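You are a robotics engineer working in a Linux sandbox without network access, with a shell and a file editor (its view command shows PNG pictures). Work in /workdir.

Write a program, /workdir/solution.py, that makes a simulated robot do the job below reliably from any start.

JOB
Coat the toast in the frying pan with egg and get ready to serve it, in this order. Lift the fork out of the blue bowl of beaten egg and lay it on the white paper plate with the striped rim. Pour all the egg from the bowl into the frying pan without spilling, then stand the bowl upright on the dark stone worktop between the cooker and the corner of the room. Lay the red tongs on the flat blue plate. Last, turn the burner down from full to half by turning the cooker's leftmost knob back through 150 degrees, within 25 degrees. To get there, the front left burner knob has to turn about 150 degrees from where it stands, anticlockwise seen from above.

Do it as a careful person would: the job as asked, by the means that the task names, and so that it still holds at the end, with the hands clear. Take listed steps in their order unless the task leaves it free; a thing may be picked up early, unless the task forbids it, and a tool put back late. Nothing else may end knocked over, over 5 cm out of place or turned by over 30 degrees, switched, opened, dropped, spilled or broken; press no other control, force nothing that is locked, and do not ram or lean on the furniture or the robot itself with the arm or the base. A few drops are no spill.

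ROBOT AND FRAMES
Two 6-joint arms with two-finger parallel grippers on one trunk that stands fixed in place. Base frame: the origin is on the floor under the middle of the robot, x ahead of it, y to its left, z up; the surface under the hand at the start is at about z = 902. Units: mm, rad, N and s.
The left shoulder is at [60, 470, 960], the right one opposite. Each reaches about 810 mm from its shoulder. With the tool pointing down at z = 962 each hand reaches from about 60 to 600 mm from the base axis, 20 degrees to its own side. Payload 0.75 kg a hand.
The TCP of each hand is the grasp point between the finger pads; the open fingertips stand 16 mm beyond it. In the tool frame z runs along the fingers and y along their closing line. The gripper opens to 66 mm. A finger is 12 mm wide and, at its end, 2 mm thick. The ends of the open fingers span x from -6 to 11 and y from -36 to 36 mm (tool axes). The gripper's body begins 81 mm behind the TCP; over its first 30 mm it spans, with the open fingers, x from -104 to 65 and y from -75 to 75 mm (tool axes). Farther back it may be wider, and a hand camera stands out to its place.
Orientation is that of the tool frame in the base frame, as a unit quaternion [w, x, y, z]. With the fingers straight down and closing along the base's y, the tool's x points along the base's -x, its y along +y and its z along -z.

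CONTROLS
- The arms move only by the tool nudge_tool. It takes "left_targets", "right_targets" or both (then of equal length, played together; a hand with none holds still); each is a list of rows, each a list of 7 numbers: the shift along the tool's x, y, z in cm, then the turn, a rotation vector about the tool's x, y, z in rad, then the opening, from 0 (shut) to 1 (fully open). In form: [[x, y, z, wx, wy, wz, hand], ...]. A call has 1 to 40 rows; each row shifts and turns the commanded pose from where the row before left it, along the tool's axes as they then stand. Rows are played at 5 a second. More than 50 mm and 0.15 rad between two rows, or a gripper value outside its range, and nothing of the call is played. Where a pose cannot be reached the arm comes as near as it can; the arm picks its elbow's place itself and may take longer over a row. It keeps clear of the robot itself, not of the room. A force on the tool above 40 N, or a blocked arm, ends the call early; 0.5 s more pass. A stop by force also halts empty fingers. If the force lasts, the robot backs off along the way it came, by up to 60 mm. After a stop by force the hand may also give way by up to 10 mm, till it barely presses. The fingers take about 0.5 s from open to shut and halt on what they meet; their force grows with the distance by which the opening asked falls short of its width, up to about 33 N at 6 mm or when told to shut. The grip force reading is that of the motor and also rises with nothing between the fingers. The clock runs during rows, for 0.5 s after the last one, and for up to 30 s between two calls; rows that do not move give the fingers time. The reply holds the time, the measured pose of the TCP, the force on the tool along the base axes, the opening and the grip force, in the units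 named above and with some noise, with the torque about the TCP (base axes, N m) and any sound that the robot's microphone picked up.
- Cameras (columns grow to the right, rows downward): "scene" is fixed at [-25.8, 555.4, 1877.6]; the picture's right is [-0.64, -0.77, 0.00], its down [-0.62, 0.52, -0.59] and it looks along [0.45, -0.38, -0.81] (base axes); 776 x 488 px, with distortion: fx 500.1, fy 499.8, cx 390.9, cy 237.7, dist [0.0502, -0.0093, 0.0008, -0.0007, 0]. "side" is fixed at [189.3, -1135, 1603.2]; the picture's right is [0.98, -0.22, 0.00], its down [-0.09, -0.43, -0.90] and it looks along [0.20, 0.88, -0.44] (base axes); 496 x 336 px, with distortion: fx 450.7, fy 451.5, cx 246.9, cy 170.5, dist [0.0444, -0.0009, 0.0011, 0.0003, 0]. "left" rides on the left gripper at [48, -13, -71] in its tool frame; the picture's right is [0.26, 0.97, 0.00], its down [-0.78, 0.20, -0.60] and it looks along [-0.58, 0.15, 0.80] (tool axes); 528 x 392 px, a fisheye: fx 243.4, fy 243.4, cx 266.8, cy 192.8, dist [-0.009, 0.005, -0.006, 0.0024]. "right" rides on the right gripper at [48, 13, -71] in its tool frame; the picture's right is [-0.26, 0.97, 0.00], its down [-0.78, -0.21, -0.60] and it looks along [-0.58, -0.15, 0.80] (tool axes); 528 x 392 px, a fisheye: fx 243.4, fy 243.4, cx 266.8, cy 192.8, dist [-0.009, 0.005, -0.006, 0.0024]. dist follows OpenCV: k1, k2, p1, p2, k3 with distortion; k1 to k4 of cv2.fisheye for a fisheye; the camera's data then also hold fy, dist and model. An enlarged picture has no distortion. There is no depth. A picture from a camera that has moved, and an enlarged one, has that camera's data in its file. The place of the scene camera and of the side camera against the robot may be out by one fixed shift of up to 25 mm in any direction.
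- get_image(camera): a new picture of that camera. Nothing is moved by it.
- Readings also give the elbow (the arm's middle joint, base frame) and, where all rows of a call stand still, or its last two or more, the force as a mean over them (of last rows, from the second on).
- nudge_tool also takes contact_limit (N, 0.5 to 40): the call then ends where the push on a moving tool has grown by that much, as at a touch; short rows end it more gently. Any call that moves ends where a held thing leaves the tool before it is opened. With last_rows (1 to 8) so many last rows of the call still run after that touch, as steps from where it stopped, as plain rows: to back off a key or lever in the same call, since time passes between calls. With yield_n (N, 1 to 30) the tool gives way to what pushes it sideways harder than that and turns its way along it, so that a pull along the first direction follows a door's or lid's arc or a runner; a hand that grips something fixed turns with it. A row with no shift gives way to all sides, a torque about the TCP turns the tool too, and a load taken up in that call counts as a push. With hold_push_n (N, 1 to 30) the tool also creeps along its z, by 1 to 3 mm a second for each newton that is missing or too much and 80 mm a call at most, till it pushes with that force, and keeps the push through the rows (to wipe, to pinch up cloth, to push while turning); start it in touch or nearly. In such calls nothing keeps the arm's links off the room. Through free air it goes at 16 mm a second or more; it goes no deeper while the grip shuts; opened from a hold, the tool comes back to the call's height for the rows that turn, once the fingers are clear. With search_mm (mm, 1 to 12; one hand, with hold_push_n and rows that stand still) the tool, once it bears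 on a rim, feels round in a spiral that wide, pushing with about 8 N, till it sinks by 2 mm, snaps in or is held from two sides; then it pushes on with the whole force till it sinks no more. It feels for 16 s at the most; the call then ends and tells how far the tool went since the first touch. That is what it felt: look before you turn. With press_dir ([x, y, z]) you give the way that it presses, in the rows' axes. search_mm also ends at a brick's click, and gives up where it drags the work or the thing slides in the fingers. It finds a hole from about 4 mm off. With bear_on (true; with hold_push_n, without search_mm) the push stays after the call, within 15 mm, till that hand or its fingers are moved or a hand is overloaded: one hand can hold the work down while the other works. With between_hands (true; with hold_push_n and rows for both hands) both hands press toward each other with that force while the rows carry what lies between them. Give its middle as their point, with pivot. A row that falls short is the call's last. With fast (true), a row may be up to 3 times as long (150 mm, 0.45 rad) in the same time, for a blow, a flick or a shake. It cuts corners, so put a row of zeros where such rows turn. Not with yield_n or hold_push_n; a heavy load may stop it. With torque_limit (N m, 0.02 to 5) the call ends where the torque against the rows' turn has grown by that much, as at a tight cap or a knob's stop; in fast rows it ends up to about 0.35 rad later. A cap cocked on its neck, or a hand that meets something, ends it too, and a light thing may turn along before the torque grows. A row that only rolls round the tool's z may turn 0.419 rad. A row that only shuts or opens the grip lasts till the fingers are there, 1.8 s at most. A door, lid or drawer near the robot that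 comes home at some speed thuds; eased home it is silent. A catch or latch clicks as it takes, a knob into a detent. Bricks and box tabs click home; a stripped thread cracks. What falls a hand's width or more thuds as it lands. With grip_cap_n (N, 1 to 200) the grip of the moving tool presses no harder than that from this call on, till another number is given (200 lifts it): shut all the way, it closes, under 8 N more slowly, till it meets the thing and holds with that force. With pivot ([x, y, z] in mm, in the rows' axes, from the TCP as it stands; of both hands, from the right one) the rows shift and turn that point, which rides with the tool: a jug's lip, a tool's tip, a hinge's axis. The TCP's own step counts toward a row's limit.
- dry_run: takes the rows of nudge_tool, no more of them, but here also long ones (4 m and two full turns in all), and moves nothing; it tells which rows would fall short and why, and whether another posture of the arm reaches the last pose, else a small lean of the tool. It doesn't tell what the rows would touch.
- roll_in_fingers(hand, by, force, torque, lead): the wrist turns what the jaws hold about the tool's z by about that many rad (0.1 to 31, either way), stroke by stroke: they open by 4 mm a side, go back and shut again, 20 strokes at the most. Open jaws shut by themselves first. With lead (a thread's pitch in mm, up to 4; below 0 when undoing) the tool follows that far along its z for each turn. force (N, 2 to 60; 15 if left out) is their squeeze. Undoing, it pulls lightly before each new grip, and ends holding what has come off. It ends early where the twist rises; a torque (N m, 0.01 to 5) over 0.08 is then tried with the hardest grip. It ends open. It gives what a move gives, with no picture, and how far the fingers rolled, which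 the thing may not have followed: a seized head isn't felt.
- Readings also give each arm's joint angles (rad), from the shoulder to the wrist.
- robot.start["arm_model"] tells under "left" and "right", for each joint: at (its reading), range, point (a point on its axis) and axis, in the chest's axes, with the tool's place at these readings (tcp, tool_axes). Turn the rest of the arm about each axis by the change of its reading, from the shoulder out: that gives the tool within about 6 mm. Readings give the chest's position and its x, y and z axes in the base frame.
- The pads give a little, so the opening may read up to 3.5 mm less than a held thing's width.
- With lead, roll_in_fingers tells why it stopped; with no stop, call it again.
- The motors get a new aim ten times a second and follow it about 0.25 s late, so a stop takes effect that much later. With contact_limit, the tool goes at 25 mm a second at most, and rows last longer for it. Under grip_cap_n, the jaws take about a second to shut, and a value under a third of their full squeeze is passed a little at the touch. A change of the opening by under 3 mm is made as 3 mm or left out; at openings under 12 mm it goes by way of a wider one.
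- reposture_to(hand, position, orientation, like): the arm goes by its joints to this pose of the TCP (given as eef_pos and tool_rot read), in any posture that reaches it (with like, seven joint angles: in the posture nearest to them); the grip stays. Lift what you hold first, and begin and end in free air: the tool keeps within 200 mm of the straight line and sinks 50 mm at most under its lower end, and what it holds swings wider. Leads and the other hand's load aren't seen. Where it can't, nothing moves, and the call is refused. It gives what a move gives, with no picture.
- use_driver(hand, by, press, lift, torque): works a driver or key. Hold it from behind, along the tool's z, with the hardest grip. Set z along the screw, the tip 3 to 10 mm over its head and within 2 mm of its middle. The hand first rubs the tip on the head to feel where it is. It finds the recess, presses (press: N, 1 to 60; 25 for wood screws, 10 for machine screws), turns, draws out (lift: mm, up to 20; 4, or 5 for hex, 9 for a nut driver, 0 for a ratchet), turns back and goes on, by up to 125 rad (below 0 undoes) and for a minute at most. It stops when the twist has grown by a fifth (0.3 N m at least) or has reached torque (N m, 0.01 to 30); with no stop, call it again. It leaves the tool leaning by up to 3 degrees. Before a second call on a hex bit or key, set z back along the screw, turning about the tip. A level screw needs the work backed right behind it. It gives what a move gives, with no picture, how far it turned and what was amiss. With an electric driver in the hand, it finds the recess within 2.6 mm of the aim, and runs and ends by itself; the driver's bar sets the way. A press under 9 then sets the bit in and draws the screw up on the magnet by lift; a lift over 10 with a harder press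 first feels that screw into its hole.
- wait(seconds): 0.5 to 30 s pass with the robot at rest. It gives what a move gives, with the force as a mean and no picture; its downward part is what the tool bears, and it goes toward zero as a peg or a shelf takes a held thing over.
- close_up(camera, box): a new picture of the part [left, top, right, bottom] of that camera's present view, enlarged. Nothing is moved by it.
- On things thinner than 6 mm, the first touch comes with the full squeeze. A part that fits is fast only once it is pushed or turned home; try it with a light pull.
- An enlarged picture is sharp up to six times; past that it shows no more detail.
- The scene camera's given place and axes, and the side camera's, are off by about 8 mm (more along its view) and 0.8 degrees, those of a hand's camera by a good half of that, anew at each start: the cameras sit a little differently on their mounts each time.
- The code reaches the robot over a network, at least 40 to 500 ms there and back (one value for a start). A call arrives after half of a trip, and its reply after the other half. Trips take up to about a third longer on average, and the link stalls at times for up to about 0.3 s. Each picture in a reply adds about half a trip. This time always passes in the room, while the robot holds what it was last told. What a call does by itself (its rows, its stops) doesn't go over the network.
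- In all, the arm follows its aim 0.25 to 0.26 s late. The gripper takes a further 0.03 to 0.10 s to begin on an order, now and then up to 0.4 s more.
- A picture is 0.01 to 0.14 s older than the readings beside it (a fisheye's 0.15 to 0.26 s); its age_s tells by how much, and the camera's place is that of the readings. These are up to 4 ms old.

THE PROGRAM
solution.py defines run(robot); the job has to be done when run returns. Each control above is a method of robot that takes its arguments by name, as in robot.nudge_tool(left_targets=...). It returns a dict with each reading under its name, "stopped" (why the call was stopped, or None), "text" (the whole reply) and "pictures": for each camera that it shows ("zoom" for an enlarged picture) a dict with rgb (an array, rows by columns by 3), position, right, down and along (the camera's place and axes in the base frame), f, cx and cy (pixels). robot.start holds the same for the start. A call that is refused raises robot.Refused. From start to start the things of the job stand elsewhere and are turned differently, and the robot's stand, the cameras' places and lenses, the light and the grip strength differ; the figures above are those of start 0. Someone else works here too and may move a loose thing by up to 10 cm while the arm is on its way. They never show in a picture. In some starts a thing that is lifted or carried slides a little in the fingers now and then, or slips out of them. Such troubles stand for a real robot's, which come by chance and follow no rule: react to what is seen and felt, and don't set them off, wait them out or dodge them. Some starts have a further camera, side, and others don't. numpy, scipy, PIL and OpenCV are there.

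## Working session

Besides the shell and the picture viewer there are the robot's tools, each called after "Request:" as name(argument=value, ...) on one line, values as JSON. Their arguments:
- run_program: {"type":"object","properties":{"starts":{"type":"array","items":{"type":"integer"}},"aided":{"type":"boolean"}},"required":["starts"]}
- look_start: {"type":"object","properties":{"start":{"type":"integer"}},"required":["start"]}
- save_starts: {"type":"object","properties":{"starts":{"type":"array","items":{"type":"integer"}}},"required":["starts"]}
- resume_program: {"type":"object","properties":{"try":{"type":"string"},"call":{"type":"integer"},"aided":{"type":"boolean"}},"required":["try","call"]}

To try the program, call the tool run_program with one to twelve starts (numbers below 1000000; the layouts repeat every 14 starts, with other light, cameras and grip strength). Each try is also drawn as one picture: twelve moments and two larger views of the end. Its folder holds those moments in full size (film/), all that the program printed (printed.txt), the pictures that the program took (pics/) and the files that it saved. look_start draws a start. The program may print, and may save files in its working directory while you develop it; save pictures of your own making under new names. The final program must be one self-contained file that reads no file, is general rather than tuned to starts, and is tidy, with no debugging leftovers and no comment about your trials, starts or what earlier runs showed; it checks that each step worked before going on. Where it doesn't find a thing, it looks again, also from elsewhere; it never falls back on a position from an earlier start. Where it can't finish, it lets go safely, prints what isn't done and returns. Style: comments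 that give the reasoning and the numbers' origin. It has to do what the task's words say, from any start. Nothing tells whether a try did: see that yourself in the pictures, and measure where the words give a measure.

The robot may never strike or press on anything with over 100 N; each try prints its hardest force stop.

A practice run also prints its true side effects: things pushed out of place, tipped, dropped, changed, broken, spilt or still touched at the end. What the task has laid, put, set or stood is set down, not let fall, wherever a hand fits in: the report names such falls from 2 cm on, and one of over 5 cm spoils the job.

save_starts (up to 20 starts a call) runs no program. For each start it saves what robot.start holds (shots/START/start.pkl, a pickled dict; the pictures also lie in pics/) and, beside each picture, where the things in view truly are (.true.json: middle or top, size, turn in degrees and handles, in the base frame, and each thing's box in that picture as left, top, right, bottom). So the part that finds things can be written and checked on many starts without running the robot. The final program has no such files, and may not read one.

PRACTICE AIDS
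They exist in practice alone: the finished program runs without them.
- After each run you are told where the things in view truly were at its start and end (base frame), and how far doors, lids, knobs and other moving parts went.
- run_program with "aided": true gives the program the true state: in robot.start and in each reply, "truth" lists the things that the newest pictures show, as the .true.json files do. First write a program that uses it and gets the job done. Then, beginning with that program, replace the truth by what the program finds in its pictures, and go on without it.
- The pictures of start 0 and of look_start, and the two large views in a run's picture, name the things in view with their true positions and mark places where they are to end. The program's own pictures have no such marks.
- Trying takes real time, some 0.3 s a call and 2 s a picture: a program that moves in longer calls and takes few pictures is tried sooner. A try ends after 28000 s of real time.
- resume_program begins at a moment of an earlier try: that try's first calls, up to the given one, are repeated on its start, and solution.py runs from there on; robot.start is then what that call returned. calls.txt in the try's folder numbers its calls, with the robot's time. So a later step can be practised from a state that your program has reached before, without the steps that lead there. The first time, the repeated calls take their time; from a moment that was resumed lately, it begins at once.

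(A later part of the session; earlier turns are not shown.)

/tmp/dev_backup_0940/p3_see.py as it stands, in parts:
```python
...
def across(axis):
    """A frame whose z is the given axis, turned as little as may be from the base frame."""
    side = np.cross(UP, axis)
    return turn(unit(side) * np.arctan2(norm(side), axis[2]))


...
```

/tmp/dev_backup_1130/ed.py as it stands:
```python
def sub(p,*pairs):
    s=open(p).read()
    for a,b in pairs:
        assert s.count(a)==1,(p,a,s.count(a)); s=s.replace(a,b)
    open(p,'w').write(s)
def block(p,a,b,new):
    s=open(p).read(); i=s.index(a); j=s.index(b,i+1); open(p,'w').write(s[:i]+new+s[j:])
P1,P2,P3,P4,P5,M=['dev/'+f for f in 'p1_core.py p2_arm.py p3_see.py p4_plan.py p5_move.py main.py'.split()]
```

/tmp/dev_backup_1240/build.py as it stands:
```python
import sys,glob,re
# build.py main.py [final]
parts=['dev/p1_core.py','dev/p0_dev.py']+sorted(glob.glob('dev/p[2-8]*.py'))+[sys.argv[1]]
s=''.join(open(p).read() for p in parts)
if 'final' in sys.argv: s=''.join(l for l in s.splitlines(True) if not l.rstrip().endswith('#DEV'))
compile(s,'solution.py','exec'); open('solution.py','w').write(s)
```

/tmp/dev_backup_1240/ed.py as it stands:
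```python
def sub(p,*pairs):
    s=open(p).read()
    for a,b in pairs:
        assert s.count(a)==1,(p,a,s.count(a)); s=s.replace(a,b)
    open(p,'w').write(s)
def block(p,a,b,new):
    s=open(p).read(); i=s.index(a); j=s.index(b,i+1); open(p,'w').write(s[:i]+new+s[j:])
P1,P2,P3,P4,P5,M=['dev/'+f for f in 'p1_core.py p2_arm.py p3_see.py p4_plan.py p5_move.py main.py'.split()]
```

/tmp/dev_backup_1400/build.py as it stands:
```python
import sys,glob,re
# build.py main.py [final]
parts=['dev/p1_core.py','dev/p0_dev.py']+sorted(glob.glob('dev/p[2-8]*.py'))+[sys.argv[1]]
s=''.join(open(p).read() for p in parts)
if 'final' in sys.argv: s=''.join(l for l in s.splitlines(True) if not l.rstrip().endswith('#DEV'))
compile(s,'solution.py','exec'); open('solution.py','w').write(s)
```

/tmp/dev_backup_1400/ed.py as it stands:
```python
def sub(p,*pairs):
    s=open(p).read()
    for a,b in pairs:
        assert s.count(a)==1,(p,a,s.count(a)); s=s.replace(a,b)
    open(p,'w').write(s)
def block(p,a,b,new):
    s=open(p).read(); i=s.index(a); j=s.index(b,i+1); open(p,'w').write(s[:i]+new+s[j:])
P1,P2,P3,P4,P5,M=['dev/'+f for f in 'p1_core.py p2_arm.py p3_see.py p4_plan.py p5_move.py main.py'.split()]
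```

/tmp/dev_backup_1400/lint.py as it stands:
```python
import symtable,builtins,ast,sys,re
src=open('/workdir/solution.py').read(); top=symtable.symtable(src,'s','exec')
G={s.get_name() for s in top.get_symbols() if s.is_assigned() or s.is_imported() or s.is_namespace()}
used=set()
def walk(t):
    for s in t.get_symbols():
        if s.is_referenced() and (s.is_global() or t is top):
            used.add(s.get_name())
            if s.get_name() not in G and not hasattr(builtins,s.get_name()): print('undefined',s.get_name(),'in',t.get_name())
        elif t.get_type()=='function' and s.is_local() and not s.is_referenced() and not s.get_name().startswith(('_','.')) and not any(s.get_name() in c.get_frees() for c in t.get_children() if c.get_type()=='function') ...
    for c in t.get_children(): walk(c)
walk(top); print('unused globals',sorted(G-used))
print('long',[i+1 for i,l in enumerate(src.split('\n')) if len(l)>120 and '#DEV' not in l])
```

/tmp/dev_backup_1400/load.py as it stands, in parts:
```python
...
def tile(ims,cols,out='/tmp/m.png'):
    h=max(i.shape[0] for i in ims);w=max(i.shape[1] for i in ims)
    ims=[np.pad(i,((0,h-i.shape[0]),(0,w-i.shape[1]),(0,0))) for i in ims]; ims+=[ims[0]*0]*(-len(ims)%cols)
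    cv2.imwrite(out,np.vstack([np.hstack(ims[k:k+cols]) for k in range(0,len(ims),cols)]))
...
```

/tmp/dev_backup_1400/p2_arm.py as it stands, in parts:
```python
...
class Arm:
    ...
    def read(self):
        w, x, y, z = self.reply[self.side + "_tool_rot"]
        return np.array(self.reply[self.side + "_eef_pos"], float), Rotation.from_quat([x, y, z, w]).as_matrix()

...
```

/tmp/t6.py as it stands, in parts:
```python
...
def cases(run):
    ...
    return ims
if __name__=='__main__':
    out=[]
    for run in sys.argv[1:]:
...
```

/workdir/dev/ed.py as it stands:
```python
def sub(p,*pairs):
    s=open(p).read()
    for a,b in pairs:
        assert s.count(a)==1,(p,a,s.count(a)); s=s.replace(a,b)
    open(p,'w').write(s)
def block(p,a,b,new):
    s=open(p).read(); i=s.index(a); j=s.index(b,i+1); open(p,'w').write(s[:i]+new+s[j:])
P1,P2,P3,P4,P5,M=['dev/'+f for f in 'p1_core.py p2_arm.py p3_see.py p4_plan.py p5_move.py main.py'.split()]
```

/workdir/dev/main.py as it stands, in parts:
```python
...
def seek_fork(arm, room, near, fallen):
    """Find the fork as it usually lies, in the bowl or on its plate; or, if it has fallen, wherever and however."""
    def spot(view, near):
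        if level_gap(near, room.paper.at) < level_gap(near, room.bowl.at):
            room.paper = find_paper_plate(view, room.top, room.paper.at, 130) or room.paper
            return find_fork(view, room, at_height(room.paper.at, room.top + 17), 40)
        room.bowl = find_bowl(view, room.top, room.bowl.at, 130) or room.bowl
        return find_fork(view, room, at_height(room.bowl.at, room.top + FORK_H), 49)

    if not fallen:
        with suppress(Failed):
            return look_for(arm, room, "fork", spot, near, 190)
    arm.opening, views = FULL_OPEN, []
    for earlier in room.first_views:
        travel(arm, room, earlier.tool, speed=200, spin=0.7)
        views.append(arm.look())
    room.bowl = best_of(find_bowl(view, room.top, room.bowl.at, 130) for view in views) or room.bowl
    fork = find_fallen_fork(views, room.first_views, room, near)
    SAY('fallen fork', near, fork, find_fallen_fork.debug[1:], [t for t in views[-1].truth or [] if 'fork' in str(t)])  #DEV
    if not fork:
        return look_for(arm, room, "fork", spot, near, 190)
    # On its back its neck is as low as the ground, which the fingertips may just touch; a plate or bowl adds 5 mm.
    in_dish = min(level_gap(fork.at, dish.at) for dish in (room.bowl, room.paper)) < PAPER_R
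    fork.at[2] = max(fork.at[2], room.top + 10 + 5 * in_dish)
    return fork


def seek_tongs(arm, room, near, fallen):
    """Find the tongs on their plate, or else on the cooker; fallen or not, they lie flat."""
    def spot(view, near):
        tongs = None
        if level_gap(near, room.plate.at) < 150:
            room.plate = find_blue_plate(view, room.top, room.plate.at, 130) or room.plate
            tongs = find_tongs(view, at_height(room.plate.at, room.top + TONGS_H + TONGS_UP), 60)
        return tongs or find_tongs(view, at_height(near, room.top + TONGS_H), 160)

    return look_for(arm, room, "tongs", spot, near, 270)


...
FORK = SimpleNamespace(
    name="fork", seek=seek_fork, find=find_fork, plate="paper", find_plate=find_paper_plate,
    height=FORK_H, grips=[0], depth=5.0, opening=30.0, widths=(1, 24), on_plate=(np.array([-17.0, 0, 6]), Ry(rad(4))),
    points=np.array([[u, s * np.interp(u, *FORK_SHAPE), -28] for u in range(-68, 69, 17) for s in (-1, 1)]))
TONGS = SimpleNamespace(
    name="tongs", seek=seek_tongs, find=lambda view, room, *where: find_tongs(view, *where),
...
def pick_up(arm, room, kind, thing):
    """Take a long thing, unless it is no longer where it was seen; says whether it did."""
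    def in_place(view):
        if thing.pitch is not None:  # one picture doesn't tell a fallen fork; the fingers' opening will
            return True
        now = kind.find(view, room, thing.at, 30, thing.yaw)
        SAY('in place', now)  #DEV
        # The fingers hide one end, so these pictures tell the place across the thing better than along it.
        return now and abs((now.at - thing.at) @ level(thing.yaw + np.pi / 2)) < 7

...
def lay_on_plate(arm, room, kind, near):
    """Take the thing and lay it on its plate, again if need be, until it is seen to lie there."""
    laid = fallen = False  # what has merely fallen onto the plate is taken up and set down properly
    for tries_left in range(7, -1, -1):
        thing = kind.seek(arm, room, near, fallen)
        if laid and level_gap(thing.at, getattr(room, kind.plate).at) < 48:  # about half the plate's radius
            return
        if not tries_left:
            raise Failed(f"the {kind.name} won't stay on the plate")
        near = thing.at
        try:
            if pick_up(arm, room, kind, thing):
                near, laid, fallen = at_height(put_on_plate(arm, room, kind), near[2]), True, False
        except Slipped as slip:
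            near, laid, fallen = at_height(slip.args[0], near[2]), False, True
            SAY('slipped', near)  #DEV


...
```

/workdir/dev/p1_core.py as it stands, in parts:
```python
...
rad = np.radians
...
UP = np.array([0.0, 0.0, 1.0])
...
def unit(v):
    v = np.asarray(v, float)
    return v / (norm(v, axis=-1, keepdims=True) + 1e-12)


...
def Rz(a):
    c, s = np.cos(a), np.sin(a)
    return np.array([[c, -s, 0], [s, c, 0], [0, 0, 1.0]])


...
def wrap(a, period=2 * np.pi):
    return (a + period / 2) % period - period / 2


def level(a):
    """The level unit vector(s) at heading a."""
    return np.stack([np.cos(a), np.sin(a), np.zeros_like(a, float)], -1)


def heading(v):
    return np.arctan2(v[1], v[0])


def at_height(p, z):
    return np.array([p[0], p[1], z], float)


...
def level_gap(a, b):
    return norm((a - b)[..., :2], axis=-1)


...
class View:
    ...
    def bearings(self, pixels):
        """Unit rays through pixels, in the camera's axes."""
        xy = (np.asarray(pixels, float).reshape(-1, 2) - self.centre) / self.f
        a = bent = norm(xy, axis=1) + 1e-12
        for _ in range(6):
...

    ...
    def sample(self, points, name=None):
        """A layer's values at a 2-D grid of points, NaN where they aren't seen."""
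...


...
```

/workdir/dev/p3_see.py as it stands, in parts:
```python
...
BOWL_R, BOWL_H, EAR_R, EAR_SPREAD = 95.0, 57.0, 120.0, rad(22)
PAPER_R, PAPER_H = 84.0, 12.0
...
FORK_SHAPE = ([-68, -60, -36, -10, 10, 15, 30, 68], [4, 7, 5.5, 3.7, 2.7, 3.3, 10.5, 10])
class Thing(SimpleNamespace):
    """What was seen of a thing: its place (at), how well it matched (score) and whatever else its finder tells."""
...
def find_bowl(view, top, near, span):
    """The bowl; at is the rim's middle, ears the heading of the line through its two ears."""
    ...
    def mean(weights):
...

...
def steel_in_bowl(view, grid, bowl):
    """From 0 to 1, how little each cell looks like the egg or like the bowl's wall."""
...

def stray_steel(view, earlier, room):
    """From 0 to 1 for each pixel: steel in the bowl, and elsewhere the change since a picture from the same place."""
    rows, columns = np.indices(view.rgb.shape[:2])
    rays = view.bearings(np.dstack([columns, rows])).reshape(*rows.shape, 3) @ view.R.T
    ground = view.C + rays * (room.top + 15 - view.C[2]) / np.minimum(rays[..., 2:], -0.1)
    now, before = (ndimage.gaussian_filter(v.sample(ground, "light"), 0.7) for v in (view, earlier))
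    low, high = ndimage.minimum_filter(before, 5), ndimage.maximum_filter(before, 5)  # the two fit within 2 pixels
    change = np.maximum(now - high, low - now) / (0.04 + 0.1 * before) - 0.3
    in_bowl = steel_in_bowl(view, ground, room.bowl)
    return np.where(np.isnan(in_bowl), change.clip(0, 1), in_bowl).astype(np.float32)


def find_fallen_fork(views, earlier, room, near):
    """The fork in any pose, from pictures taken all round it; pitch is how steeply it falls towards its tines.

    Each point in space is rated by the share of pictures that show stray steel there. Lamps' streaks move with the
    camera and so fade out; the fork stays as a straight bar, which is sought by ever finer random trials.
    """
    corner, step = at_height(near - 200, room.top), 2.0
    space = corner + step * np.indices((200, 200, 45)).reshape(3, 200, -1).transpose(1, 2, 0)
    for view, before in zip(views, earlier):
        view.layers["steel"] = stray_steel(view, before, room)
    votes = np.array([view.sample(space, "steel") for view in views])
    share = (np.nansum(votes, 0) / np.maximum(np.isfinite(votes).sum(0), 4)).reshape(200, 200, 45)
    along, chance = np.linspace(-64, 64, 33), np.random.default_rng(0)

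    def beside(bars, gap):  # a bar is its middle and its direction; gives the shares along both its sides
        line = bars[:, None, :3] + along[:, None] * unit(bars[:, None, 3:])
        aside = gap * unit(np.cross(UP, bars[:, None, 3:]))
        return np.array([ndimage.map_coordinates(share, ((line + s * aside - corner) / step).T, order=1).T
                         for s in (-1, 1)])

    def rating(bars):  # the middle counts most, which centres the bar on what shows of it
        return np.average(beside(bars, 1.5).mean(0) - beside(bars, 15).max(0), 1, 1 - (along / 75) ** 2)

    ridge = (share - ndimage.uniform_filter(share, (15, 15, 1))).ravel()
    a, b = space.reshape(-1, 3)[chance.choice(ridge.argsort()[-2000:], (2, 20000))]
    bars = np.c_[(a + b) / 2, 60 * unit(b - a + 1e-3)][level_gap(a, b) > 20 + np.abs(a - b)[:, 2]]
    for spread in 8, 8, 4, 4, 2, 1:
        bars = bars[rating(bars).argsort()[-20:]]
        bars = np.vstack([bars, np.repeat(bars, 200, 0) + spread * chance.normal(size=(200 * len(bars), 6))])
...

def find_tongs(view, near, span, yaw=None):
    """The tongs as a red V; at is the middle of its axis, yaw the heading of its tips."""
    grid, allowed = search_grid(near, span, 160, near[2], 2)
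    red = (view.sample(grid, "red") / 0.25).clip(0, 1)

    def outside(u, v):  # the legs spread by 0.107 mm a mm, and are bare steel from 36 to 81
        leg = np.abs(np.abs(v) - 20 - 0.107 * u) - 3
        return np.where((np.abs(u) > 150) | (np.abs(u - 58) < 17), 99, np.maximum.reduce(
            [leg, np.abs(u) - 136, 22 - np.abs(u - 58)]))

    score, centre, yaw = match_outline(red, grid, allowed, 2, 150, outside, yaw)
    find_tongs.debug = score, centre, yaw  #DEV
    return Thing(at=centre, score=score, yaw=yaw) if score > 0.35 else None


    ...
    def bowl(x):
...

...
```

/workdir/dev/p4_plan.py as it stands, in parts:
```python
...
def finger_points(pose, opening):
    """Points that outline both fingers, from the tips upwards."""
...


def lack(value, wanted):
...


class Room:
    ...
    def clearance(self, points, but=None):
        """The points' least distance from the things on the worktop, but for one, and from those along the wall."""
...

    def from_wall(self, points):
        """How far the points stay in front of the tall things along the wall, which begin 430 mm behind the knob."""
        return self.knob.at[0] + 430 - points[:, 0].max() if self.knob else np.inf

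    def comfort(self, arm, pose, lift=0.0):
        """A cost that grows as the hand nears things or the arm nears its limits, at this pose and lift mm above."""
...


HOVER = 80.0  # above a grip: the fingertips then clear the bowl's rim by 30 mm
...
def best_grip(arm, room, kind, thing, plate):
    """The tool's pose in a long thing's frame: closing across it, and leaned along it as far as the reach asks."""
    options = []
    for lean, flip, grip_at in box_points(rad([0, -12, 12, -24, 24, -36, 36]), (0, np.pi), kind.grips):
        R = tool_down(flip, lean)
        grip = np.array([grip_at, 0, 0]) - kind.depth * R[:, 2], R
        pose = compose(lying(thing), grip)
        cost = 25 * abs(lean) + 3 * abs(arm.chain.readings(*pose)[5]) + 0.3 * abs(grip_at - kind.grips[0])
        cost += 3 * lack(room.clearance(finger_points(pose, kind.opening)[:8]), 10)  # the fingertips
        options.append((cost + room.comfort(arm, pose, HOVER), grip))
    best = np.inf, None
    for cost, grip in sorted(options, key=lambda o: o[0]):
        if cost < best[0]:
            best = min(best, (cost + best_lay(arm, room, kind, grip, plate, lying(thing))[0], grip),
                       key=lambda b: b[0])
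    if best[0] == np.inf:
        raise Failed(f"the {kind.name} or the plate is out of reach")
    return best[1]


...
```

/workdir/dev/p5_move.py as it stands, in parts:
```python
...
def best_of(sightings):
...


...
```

View /tmp/m.png

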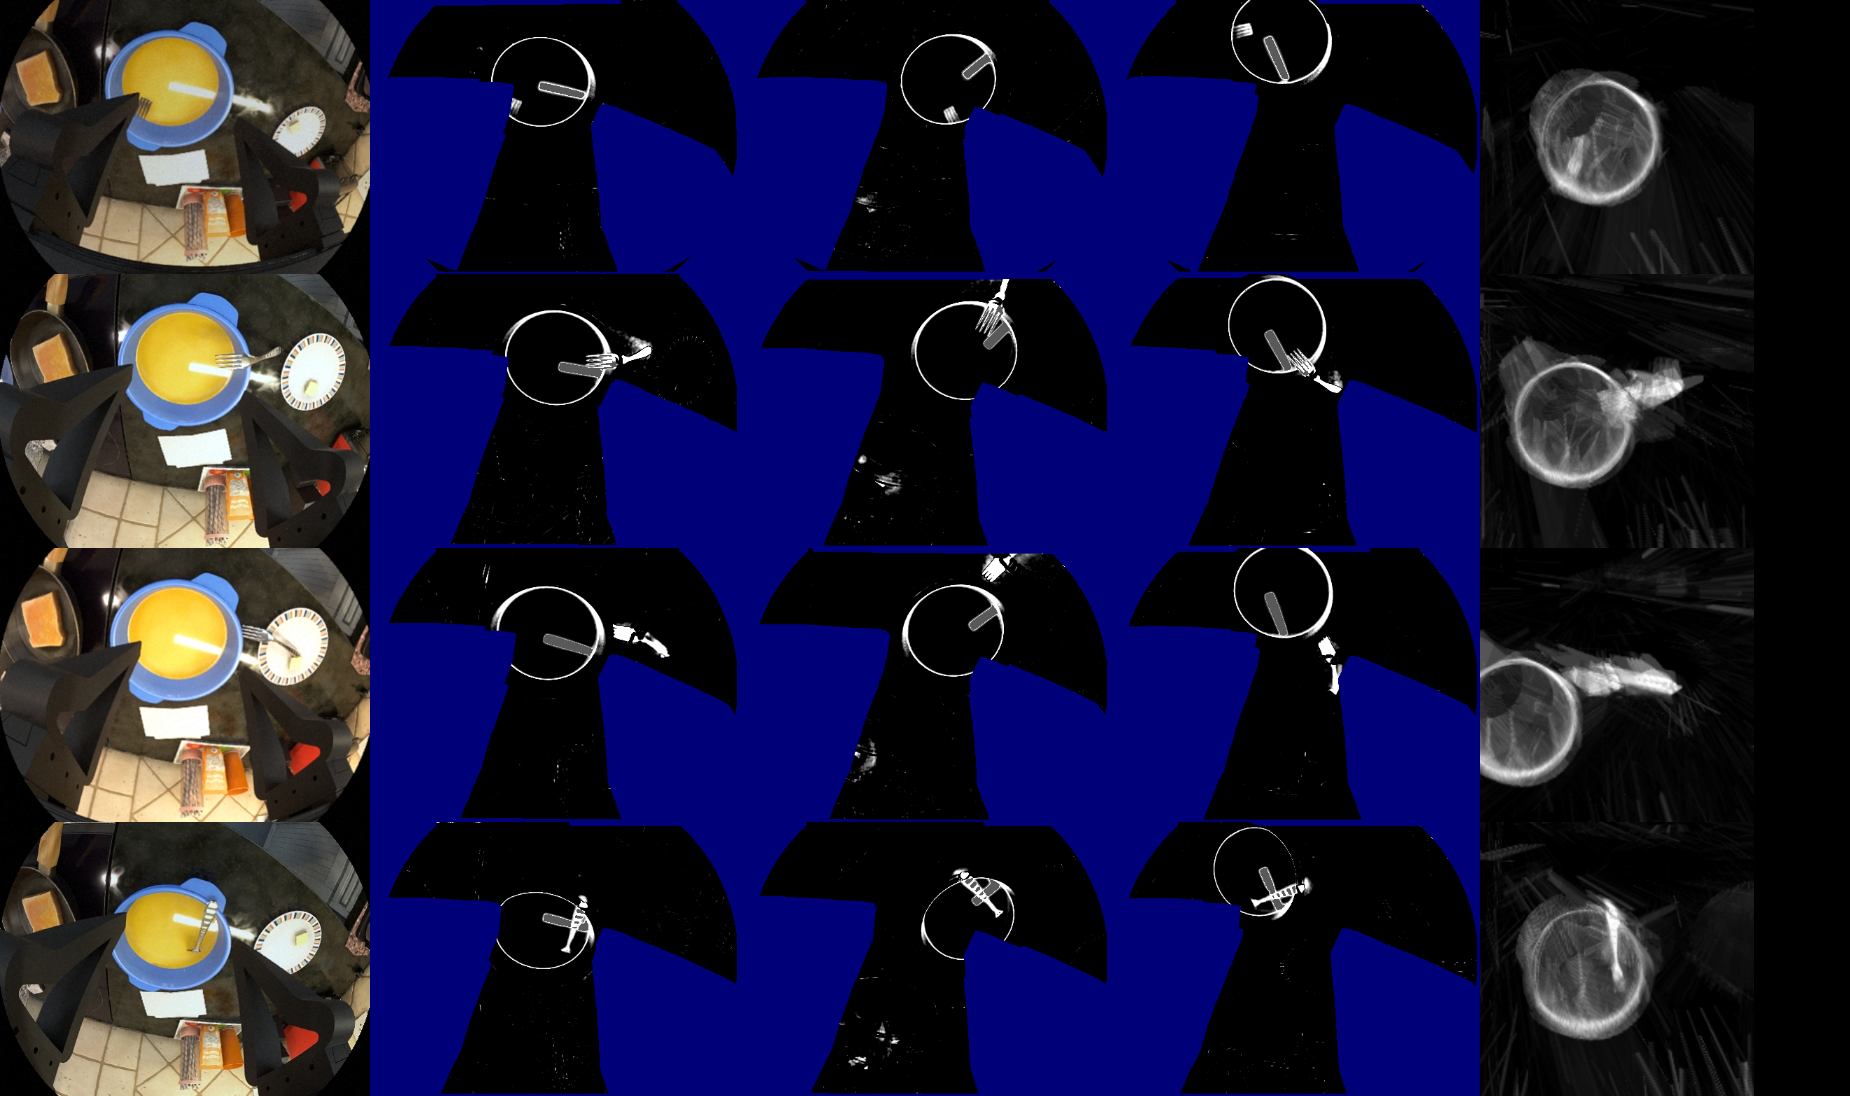

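```bash
cd /workdir && cat > /tmp/e.py <<'EOF'
exec(open('dev/ed.py').read())
block(P3,'def stray_steel(','def find_tongs','''def stray_steel(view, earlier, room):
    """From 0 to 1 for each pixel, how much it has changed since a picture from the same place, unless into egg."""
    rows, columns = np.indices(view.rgb.shape[:2])
    rays = view.bearings(np.dstack([columns, rows])).reshape(*rows.shape, 3) @ view.R.T
    ground = view.C + rays * (room.top + 15 - view.C[2]) / np.minimum(rays[..., 2:], -0.1)
    change = 0
    for name, least in ("light", 0.06), ("b-r", 0.1):  # well above the grain
        now, before = (ndimage.gaussian_filter(v.sample(ground, name), 0.7) for v in (view, earlier))
        low, high = ndimage.minimum_filter(before, 5), ndimage.maximum_filter(before, 5)  # they fit within 2 pixels
        change = np.maximum(change, np.maximum(now - high, low - now) / least - 0.3)
    steel = change.clip(0, 1) * np.nan_to_num(steel_in_bowl(view, ground, room.bowl), nan=1)
    # Closing joins the tines; opening takes away the thin edges that change when a dish was nudged.
    solid = ndimage.grey_opening(ndimage.grey_closing(np.nan_to_num(steel), 4), 3)
    return np.where(np.isnan(steel), np.nan, solid).astype(np.float32)


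def find_fallen_fork(views, earlier, room, near):
    """The fork in any pose, from pictures taken all round it; pitch is how steeply it falls towards its tines.

    Each point in space is rated by the share of pictures that show stray steel there. The fork is the bar that
    covers most of that, has none beside it and goes through nothing solid. It is sought by ever finer random trials.
    """
    corner, chance = at_height(near - 200, room.top), np.random.default_rng(0)
    space = corner + 2.0 * np.indices((200, 200, 48)).transpose(1, 2, 3, 0)
    for view, before in zip(views, earlier):
        view.layers["steel"] = stray_steel(view, before, room)
    votes = np.array([view.sample(space.reshape(200, -1, 3), "steel") for view in views])
    share = (np.nansum(votes, 0) / np.maximum(np.isfinite(votes).sum(0), 4)).reshape(space.shape[:3])
    along = np.linspace(-64, 64, 33)[:, None]
    half_width = np.interp(along, *FORK_SHAPE)

    def rating(bars):  # a bar is its middle and the way to its tines
        line, aside = bars[:, None, :3] + along * unit(bars[:, None, 3:]), unit(np.cross(UP, bars[:, None, 3:]))
        on, beside = ([ndimage.map_coordinates(share, (line + side * gap * aside - corner).T / 2, order=1).T
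                       for side in (-1, 1)] for gap in (half_width / 2, half_width + 9))
        z = line[..., 2] - room.top
        solid = (z < 2) | ((np.abs(level_gap(line, room.bowl.at) - 85) < 9) & (z < BOWL_H - 12))
        # The middle counts a little more, which centres the bar on what shows of it.
        return np.average(np.mean(on, 0) - np.mean(beside, 0) - 2 * solid, 1, 1 - (along[:, 0] / 110) ** 2)

    ridge = (share - ndimage.uniform_filter(share, (15, 15, 1))).ravel()
    seeds = space.reshape(-1, 3)[chance.choice(ridge.argsort()[-2000:], 40000)]
    ways = unit(chance.normal(size=seeds.shape) * [1, 1, 0.3])
    bars = np.c_[seeds + chance.uniform(-64, 64, (len(seeds), 1)) * ways, 60 * ways]
    for spread in 8, 8, 8, 4, 4, 2, 1:
        bars = bars[rating(bars).argsort()[-40:]]
        bars = np.vstack([bars, np.repeat(bars, 200, 0) + spread * chance.normal(size=(200 * len(bars), 6))])
    bar, score = bars[rating(bars).argmax()], rating(bars).max()
    find_fallen_fork.debug = share, bar, score  #DEV
    return Thing(at=bar[:3], yaw=heading(bar[3:]), pitch=-np.arcsin(unit(bar[3:])[2]), score=score) if score > 0.05 else None


''')
EOF
python3 /tmp/e.py; cat > /tmp/t7.py <<'EOF'
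exec(open('/tmp/t6.py').read().split("if __name__=='__main__':\n    out")[0])
out=[]
for run in sorted(glob.glob('runs/'+sys.argv[1]+'_*')):
    run=run[5:]
    for views,early,room,near,t in cases(run)[:3]:
        room.bowl=best_of(find_bowl(v,room.top,room.bowl.at,130) for v in views); t0=time.time()
        f=find_fallen_fork(views,early,room,near); _,bar,score=find_fallen_fork.debug
        d=Rz(rad(t['yaw'])).T@(bar[:3]-t['centre']); w=unit(bar[3:])
        print(run,f'score {score:.2f} off',d,'dyaw %.0f pitch %.0f'%(np.degrees(wrap(heading(w)-rad(t['yaw']))),-np.degrees(np.arcsin(w[2]))),'tilt',t['tilt'],'z',t['centre'][2],'r %.0f'%level_gap(np.array(t['centre']),room.bowl.at),'%.1fs'%(time.time()-t0))
        s=find_fallen_fork.debug[0].max(2); s=cv2.resize(np.repeat((s*255).astype(np.uint8)[...,None],3,2),(400,400))
        c=near-200; px=lambda p:tuple(int(x) for x in (p-c)[[1,0]])
        cv2.line(s,px(bar[:3]-64*w),px(bar[:3]+64*w),(0,0,255),1); cv2.circle(s,px(bar[:3]+64*w),4,(0,0,255))
        tc=np.array(t['centre']); tw=level(rad(t['yaw'])); cv2.line(s,px(tc-64*tw),px(tc+64*tw),(0,255,0),1)
        out.append(s[50:350,50:350])
tile(out,5)
EOF
python3 /tmp/t7.py 018
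```

```text
018_start15 score 0.59 off [-5.3 -0.8  2.9] dyaw 1 pitch 2 tilt 0 z 926.0 r 160 5.8s
018_start16 score 0.59 off [-2.5 -6.  23.4] dyaw 166 pitch 33 tilt 33 z 931.0 r 174 5.3s
018_start16 score 0.62 off [-2.9 -9.8 28.5] dyaw 166 pitch 35 tilt 1 z 928.0 r 173 5.4s
018_start20 score 0.41 off [25.8  1.5 50.1] dyaw -2 pitch 58 tilt 169 z 926.0 r 24 5.2s
018_start20 score 0.54 off [-66.2 109.8  45.8] dyaw 38 pitch -1 tilt 111 z 928.0 r 47 5.2s
018_start20 score 0.68 off [-91.4  69.6  44.9] dyaw 69 pitch 2 tilt 121 z 928.0 r 49 5.4s
018_start21 score 0.62 off [-20.4  -1.1   9.4] dyaw -178 pitch -18 tilt 25 z 958.0 r 51 4.9s
018_start24 score 0.71 off [-5.6 -1.4  1.7] dyaw -4 pitch -38 tilt 26 z 954.0 r 112 4.9s
018_start24 score 0.69 off [189.5  -0.1  16.5] dyaw 81 pitch 9 tilt 27 z 955.0 r 99 4.9s
018_start26 score 0.55 off [-10.6  -0.2   0.2] dyaw -179 pitch 8 tilt 0 z 926.0 r 151 5.4s
018_start27 score 0.79 off [-4.4 -1.5 -4. ] dyaw 2 pitch 1 tilt 169 z 922.0 r 179 4.8s
018_start29 score 0.39 off [-4.  -1.8  2.5] dyaw 4 pitch 14 tilt 0 z 930.0 r 7 5.5s
```

View /tmp/m.png

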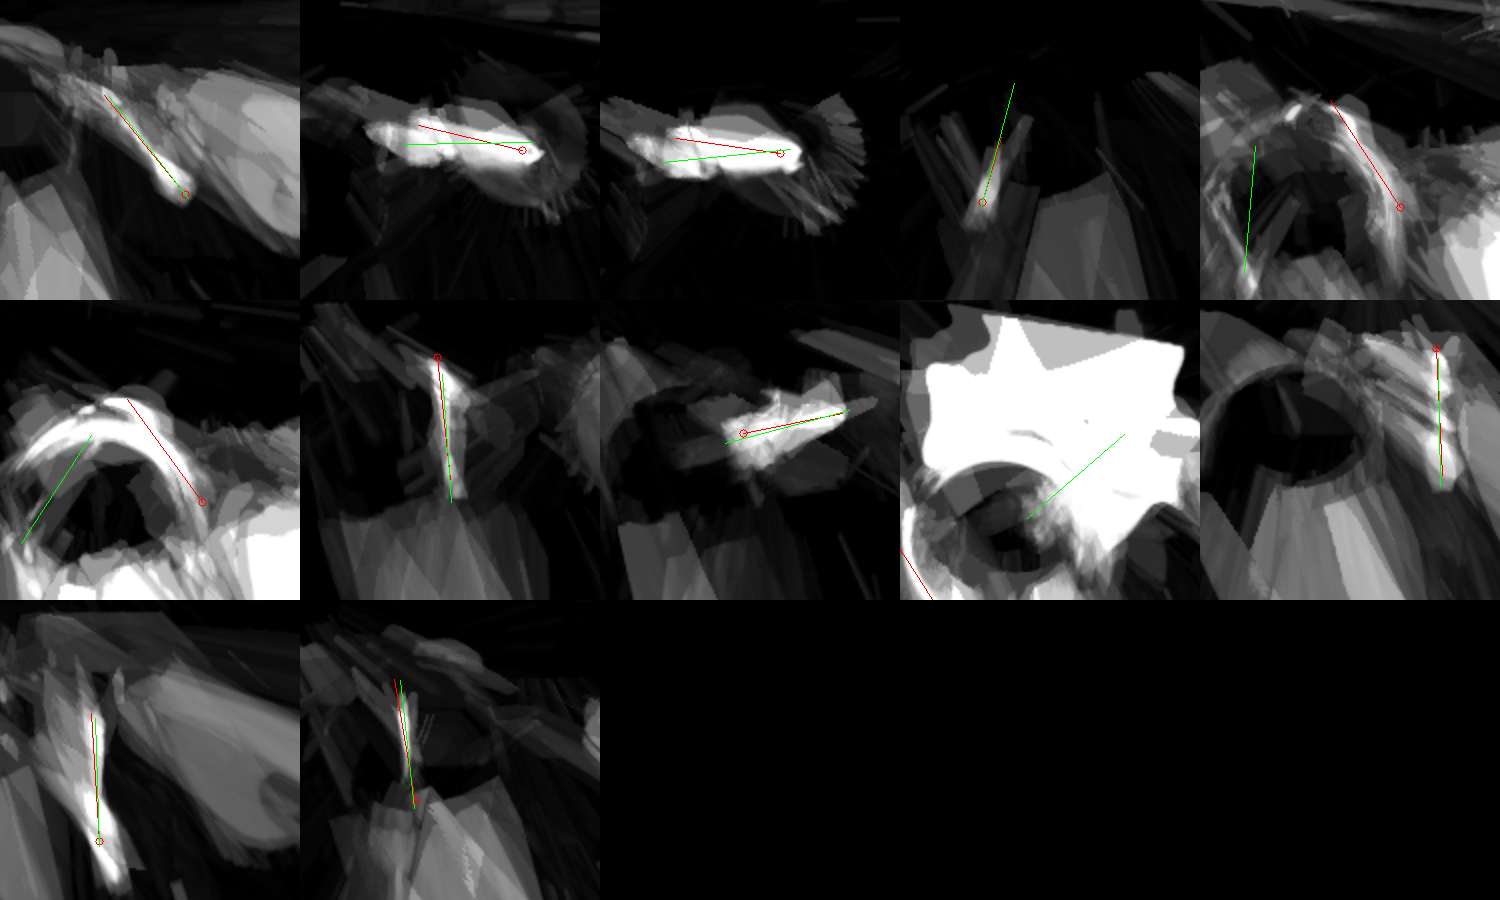

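```bash
cd /workdir && cat > /tmp/e.py <<'EOF'
exec(open('dev/ed.py').read())
block(P3,'    along = np.linspace(-64, 64, 33)[:, None]','    ridge = (share','''    along, across = np.arange(-72, 73, 4.0)[:, None], np.arange(-18, 19, 3.0)
    inside = np.clip(0.5 + (np.interp(along, *FORK_SHAPE, 0, 0) + 1 - np.abs(across)) / 3, 0, 1) * (np.abs(along) < 69)
    weights = inside / inside.sum() - (1 - inside) / (1 - inside).sum()

    def rating(bars):  # a bar is its middle and the way to its tines
        line, aside = bars[:, None, :3] + along * unit(bars[:, None, 3:]), unit(np.cross(UP, bars[:, None, None, 3:]))
        cells = (line[:, :, None] + across[:, None] * aside - corner) / 2
        z, from_wall = line[:, 2:-2, 2] - room.top, np.abs(level_gap(line[:, 2:-2], room.bowl.at) - 85)
        in_solid = ((z < 2) | (from_wall < 9) & (z < BOWL_H - 12)).sum(1)
        propped = ((from_wall < 15) & (25 < z) & (z < BOWL_H + 12)).any(1)  # else it lies within its own height
        afloat = (z.min(1) - 20).clip(0) + (z.max(1) - 30).clip(0) * ~propped
        return (ndimage.map_coordinates(share, cells.T, order=0).T * weights).sum((1, 2)) - in_solid / 20 - afloat / 50

''')
sub(P3,("2000:], 40000)","2000:], 20000)"),("np.repeat(bars, 200, 0) + spread * chance.normal(size=(200 * len(bars), 6))","np.repeat(bars, 100, 0) + spread * chance.normal(size=(100 * len(bars), 6))"),
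("        bars = np.vstack([bars, np.repeat","        bars = np.vstack([bars, bars * [1, 1, 1, -1, -1, -1]])\n        bars = np.vstack([bars, np.repeat"),("argsort()[-40:]","argsort()[-25:]"))
EOF
python3 /tmp/e.py; sed -i 's/cases(run)\[:3\]/cases(run)[:1]/' /tmp/t7.py; python3 /tmp/t7.py 018
```

```text
018_start15 score 0.46 off [-12.7  -0.6   1.2] dyaw 2 pitch 1 tilt 0 z 926.0 r 160 6.6s
018_start16 score 0.43 off [11.1 -0.2  6.3] dyaw 179 pitch 9 tilt 33 z 931.0 r 174 6.5s
018_start20 score 0.23 off [ 23.7 -22.6  35.7] dyaw 42 pitch 36 tilt 169 z 926.0 r 24 6.4s
018_start21 score 0.45 off [-11.5  -0.5   1.3] dyaw -176 pitch -25 tilt 25 z 958.0 r 51 6.5s
018_start24 score 0.54 off [-6.1 -4.8  7.2] dyaw 175 pitch 43 tilt 26 z 954.0 r 112 6.7s
018_start26 score 0.42 off [-2.2  0.6  0.8] dyaw -178 pitch 8 tilt 0 z 926.0 r 151 7.0s
018_start27 score 0.62 off [-2.  -1.1 -2.8] dyaw 2 pitch 1 tilt 169 z 922.0 r 179 6.5s
018_start29 score 0.27 off [-47.2 -22.3  34.8] dyaw 36 pitch 47 tilt 0 z 930.0 r 7 6.2s
```

```bash
cd /workdir && cat > /tmp/t8.py <<'EOF'
exec(open('/tmp/t6.py').read().split("if __name__=='__main__':\n    out")[0])
out=[]
for run in sorted(glob.glob('runs/'+sys.argv[1]+'_*')):
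    run=run[5:]
    for views,early,room,near,t in cases(run)[:1]:
        room.bowl=best_of(find_bowl(v,room.top,room.bowl.at,130) for v in views)
        for v,b in zip(views,early): v.layers['steel']=stray_steel(v,b,room)
        A=Rz(rad(t['yaw'])); c=np.array(t['centre'])
        g=np.stack(np.meshgrid(np.arange(-90,91,1.),np.arange(-30,31,1.),np.arange(-40,41,2.),indexing='ij'),-1)@A.T+c
        vo=np.array([v.sample(g.reshape(181,-1,3),'steel') for v in views]); n=np.isfinite(vo).sum(0)
        sh=(np.nansum(vo,0)/np.maximum(n,4)).reshape(g.shape[:3])**2
        top=sh.max(2).T; side=cv2.resize(sh[:,24:37].max(1).T[::-1].astype(np.float32),(181,81))
        print(run,np.median(n))
        out.append(cv2.resize(np.repeat((np.vstack([top,side])*255).astype(np.uint8)[...,None],3,2),None,fx=2,fy=2))
tile(out,4)
EOF
python3 /tmp/t8.py 018
```

```text
018_start15 7.0
018_start16 5.0
018_start20 6.0
018_start21 6.0
018_start24 6.0
018_start26 5.0
018_start27 5.0
018_start29 6.0
```

View /tmp/m.png

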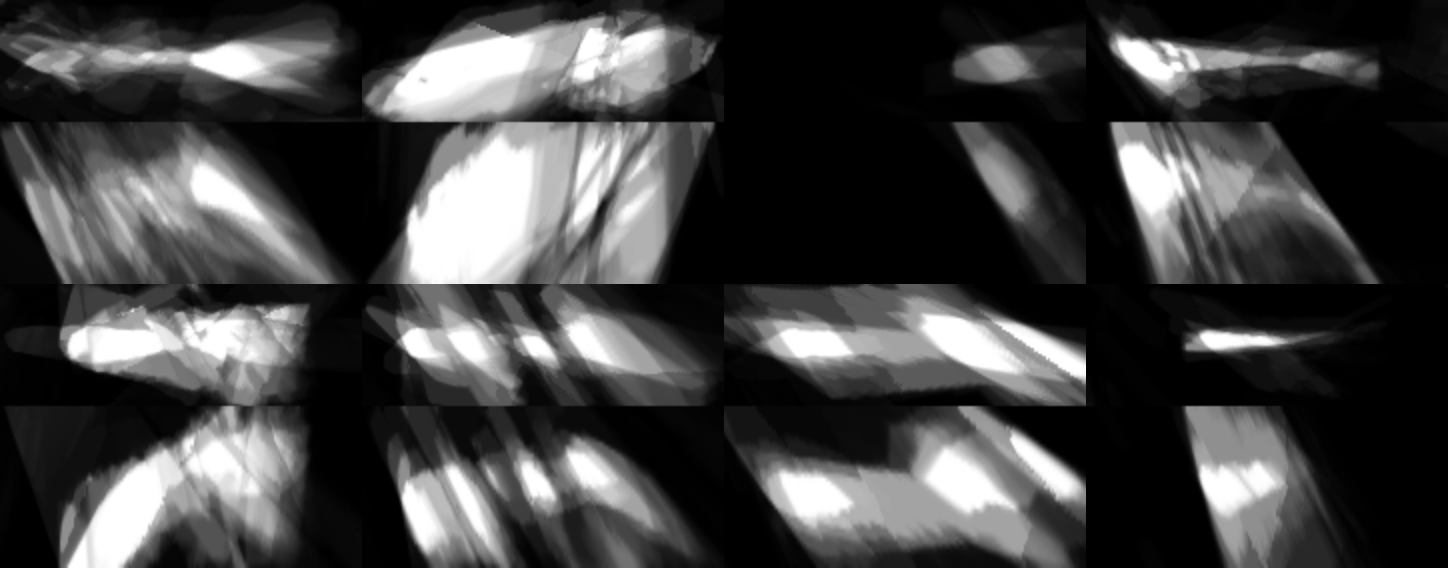

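```bash
cd /workdir && cat > /tmp/e.py <<'EOF'
exec(open('dev/ed.py').read())
block(P3,'def find_fallen_fork(','def find_tongs','''def find_fallen_fork(views, earlier, room, near):
    """The fork in any pose, from pictures taken all round it; pitch is how steeply it falls towards its tines.

    Each point in space is rated by the share of pictures that show stray steel there. The fork is the bar that covers
    most of that with none beside it, and that could lie so. It is sought by ever finer random trials.
    """
    corner, along, chance = at_height(near - 200, room.top), np.linspace(-64, 64, 33), np.random.default_rng(0)
    space = corner + 2.0 * np.indices((200, 200, 48)).transpose(1, 2, 3, 0)
    for view, before in zip(views, earlier):
        view.layers["steel"] = stray_steel(view, before, room)
    votes = np.array([view.sample(space.reshape(200, -1, 3), "steel") for view in views])
    share = (np.nansum(votes, 0) / np.maximum(np.isfinite(votes).sum(0), 4)).reshape(space.shape[:3]) ** POW

    def line(bars):  # a bar is its middle and its direction
        return bars[:, None, :3] + along[:, None] * unit(bars[:, None, 3:])

    def beside(bars, gap):
        aside = gap * unit(np.cross(UP, bars[:, None, 3:]))
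        return sum(ndimage.map_coordinates(share, (line(bars) + s * aside - corner).T / 2, order=1).T for s in (-1, 1))

    def rating(bars):
        z, from_wall = line(bars)[..., 2] - room.top, np.abs(level_gap(line(bars), room.bowl.at) - 85)
        in_solid = ((z < 2) | (from_wall < 9) & (z < BOWL_H - 12)).sum(1)
        on_rim = ((from_wall < 10) & (np.abs(z - BOWL_H) < 12)).any(1)  # or else it lies within its own height
        afloat = (z.min(1) - 20).clip(0) + np.where(on_rim, RIM, (z.max(1) - 30).clip(0))
        # The middle counts a little more, which centres the bar on what shows of it.
        shown = np.average(beside(bars, 2) - beside(bars, 17), 1, 1 - (along / TAPER) ** 2) / 2
        return shown - in_solid / 20 - afloat / 50

    ridge = (share - ndimage.uniform_filter(share, (15, 15, 1))).ravel()
    seeds = space.reshape(-1, 3)[chance.choice(ridge.argsort()[-2000:], 40000)]
    ways = unit(chance.normal(size=seeds.shape) * [1, 1, 0.3])
    bars = np.c_[seeds + chance.choice(along, (len(seeds), 1)) * ways, 60 * ways]
    for spread in 8, 8, 8, 4, 4, 2, 1:
        bars = bars[rating(bars).argsort()[-40:]]
        bars = np.vstack([bars, np.repeat(bars, 200, 0) + spread * chance.normal(size=(200 * len(bars), 6))])
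    bar = bars[[rating(bars).argmax()]]
    way, score = unit(bar[0, 3:]) * np.copysign(1, beside(bar, 8)[0] @ along), rating(bar)[0]  # the tines are broader
    find_fallen_fork.debug = share, np.r_[bar[0, :3], way], score  #DEV
    return Thing(at=bar[0, :3], yaw=heading(way), pitch=-np.arcsin(way[2]), score=score) if score > 0.05 else None


''')
EOF
python3 /tmp/e.py; sed -i 's/^out=\[\]/out=[]; POW,RIM,TAPER=map(float,sys.argv[2:5]); print(sys.argv[2:])/' /tmp/t7.py; nproc; for a in "1 5 110" "2 0 110" "2 4 110" "2 4 80" "3 3 110"; do python3 /tmp/t7.py 018 $a > "/tmp/o_$a.txt" & done; wait; cat /tmp/o_*.txt | cut -c10-90; rm /tmp/o_*.txt
```

```text
2
, '110']
15 score 0.62 off [-13.3  -0.7   2.7] dyaw 0 pitch 2 tilt 0 z 926.0 r 160 15.2s
16 score 0.59 off [-1.2 -0.7  6.3] dyaw 176 pitch 9 tilt 33 z 931.0 r 174 15.2s
20 score 0.17 off [11.2 -6.6 17.2] dyaw 9 pitch 6 tilt 169 z 926.0 r 24 13.8s
21 score 0.51 off [-15.4  -1.7   3.5] dyaw -176 pitch -26 tilt 25 z 958.0 r 51 14
24 score 0.62 off [-7.3 -1.8  1.3] dyaw -2 pitch -37 tilt 26 z 954.0 r 112 12.9s
26 score 0.59 off [-14.5  -0.7   0.1] dyaw 3 pitch -6 tilt 0 z 926.0 r 151 15.0s
27 score 0.78 off [-4.8 -1.7 -3.2] dyaw 3 pitch 0 tilt 169 z 922.0 r 179 16.3s
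29 score 0.38 off [-4.5 -2.2  1. ] dyaw 2 pitch 12 tilt 0 z 930.0 r 7 12.9s
, '110']
15 score 0.53 off [-13.   -1.    3.5] dyaw 0 pitch -0 tilt 0 z 926.0 r 160 14.4s
16 score 0.65 off [-5.2  0.1  4.4] dyaw 174 pitch 11 tilt 33 z 931.0 r 174 17.5s
20 score 0.14 off [ 23.9 -16.9  28.7] dyaw 34 pitch 31 tilt 169 z 926.0 r 24 13.8
21 score 0.43 off [-19.3  -1.1   4.5] dyaw -174 pitch -27 tilt 25 z 958.0 r 51 15
24 score 0.70 off [-4.8 -0.9  0.9] dyaw -3 pitch -37 tilt 26 z 954.0 r 112 14.8s
26 score 0.54 off [-18.2  -0.5  -0.4] dyaw 2 pitch -8 tilt 0 z 926.0 r 151 13.4s
27 score 0.72 off [-4.  -1.2 -3.1] dyaw 3 pitch 0 tilt 169 z 922.0 r 179 14.1s
29 score 0.30 off [-7.  -2.2  2.9] dyaw 0 pitch -10 tilt 0 z 930.0 r 7 13.1s
, '110']
15 score 0.53 off [-13.   -1.    3.5] dyaw 0 pitch -0 tilt 0 z 926.0 r 160 18.7s
16 score 0.65 off [-5.2  0.1  4.4] dyaw 174 pitch 11 tilt 33 z 931.0 r 174 13.5s
20 score 0.10 off [ 15.  -12.8  15.3] dyaw 19 pitch 7 tilt 169 z 926.0 r 24 17.4s
21 score 0.35 off [-19.3  -1.1   4.5] dyaw -174 pitch -27 tilt 25 z 958.0 r 51 15
24 score 0.62 off [-4.8 -0.9  0.9] dyaw -3 pitch -37 tilt 26 z 954.0 r 112 15.1s
26 score 0.54 off [-18.2  -0.5  -0.4] dyaw 2 pitch -8 tilt 0 z 926.0 r 151 14.5s
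27 score 0.72 off [-4.  -1.2 -3.1] dyaw 3 pitch 0 tilt 169 z 922.0 r 179 10.9s
29 score 0.30 off [-6.8 -2.2  3. ] dyaw 1 pitch -9 tilt 0 z 930.0 r 7 8.4s
, '80']
15 score 0.55 off [-9.6 -0.8  3.5] dyaw -0 pitch 0 tilt 0 z 926.0 r 160 16.0s
16 score 0.66 off [-9.1  0.5  3.8] dyaw 174 pitch 11 tilt 33 z 931.0 r 174 15.0s
20 score 0.10 off [ 16.3 -13.4  15.3] dyaw 21 pitch 7 tilt 169 z 926.0 r 24 16.2s
21 score 0.47 off [-61.9  -3.1  19.4] dyaw 53 pitch 69 tilt 25 z 958.0 r 51 15.8s
24 score 0.64 off [-8.5 -1.1 -0.7] dyaw -2 pitch -35 tilt 26 z 954.0 r 112 14.1s
26 score 0.55 off [-14.6  -1.    1.2] dyaw -178 pitch 9 tilt 0 z 926.0 r 151 14.4
27 score 0.73 off [-8.  -3.  -1.2] dyaw 1 pitch -3 tilt 169 z 922.0 r 179 12.6s
29 score 0.33 off [-6.9 -2.   2.3] dyaw 1 pitch -9 tilt 0 z 930.0 r 7 13.3s
, '110']
15 score 0.44 off [-13.5  -0.8   3.8] dyaw 0 pitch 1 tilt 0 z 926.0 r 160 15.4s
16 score 0.65 off [-9.2  1.6  2.3] dyaw 172 pitch 13 tilt 33 z 931.0 r 174 16.0s
20 score 0.07 off [ 16.2 -12.9  14. ] dyaw 21 pitch 9 tilt 169 z 926.0 r 24 13.4s
21 score 0.41 off [-61.7  -2.6  19.5] dyaw 52 pitch 70 tilt 25 z 958.0 r 51 14.2s
24 score 0.60 off [-4.7 -2.   3.3] dyaw 175 pitch 40 tilt 26 z 954.0 r 112 15.1s
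26 score 0.47 off [-18.   -0.3  -0.3] dyaw 2 pitch -8 tilt 0 z 926.0 r 151 13.6s
27 score 0.65 off [-3.4 -0.9 -3.1] dyaw 3 pitch 0 tilt 169 z 922.0 r 179 12.7s
29 score 0.26 off [-6.7 -2.1  2.9] dyaw 1 pitch -10 tilt 0 z 930.0 r 7 14.8s
```

```bash
cd /workdir && cat > /tmp/e.py <<'EOF'
exec(open('dev/ed.py').read())
sub(P3,(" ** POW\n","\n"),("np.where(on_rim, RIM, ","np.where(on_rim, 5, "),("(along / TAPER)","(along / 110)"),
("  # or else it lies within its own height\n","\n        # Unless it is propped on the rim, which is the rarer case, it lies within its own 24 mm of the ground.\n"),
("if score > 0.05 else None\n\n\ndef find_tongs","if score > 0.12 else None\n\n\ndef find_tongs"))
sub(P4,("""        cost += 3 * lack(room.clearance(finger_points(pose, kind.opening)[:8]), 10)  # the fingertips
        options.append((cost + room.comfort(arm, pose, HOVER), grip))
""","""        cost += 3 * lack(room.clearance(finger_points(pose, kind.opening)[:8]), 10)  # the fingertips
        fingers = np.vstack([finger_points(pose, opening) for opening in (0, kind.opening)])
        if not room.on_bowl_wall(fingers).any():
            options.append((cost + room.comfort(arm, pose, HOVER), grip))
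"""),
("    def from_wall(self, points):","""    def on_bowl_wall(self, points):
        \"\"\"Which points are within 5 mm of the bowl's wall, which flares from 75 mm at its floor to its rim.\"\"\"
        return (np.abs(level_gap(points, self.bowl.at) - 85) < 15) & (points[..., 2] < self.top + BOWL_H + 5)

    def from_wall(self, points):"""))
block(M,"    # On its back its neck is as low","def seek_tongs","""    if fork.at[2] + 64 * abs(np.sin(fork.pitch)) < room.top + 40:  # it isn't propped up
        # On its back its neck lies on the ground, so the fingertips go right down; a dish's floor adds 5 mm.
        in_dish = min(level_gap(fork.at, dish.at) for dish in (room.bowl, room.paper)) < PAPER_R
        fork.at[2], fork.pitch = room.top + 10 + 5 * in_dish, 0.0
    return fork


""")
sub(M,("TONGS = SimpleNamespace(","""# A fallen fork is found less exactly, and its middle may be on the bowl's rim.
FALLEN_FORK = SimpleNamespace(**{**vars(FORK), "grips": [0, -20, 20, -40], "opening": 44.0})
TONGS = SimpleNamespace("""),
("        if thing.pitch is not None:  # one picture doesn't tell a fallen fork; the fingers' opening will\n","        if kind is FALLEN_FORK:  # one picture can't tell; the fingers' opening will\n"),
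("            if pick_up(arm, room, kind, thing):","            if pick_up(arm, room, kind if thing.pitch is None else FALLEN_FORK, thing):"))
EOF
python3 /tmp/e.py; python3 dev/build.py dev/main.py; python3 dev/lint.py | tail -2
```

```text
unused globals ['ys', 'z']
long []
```

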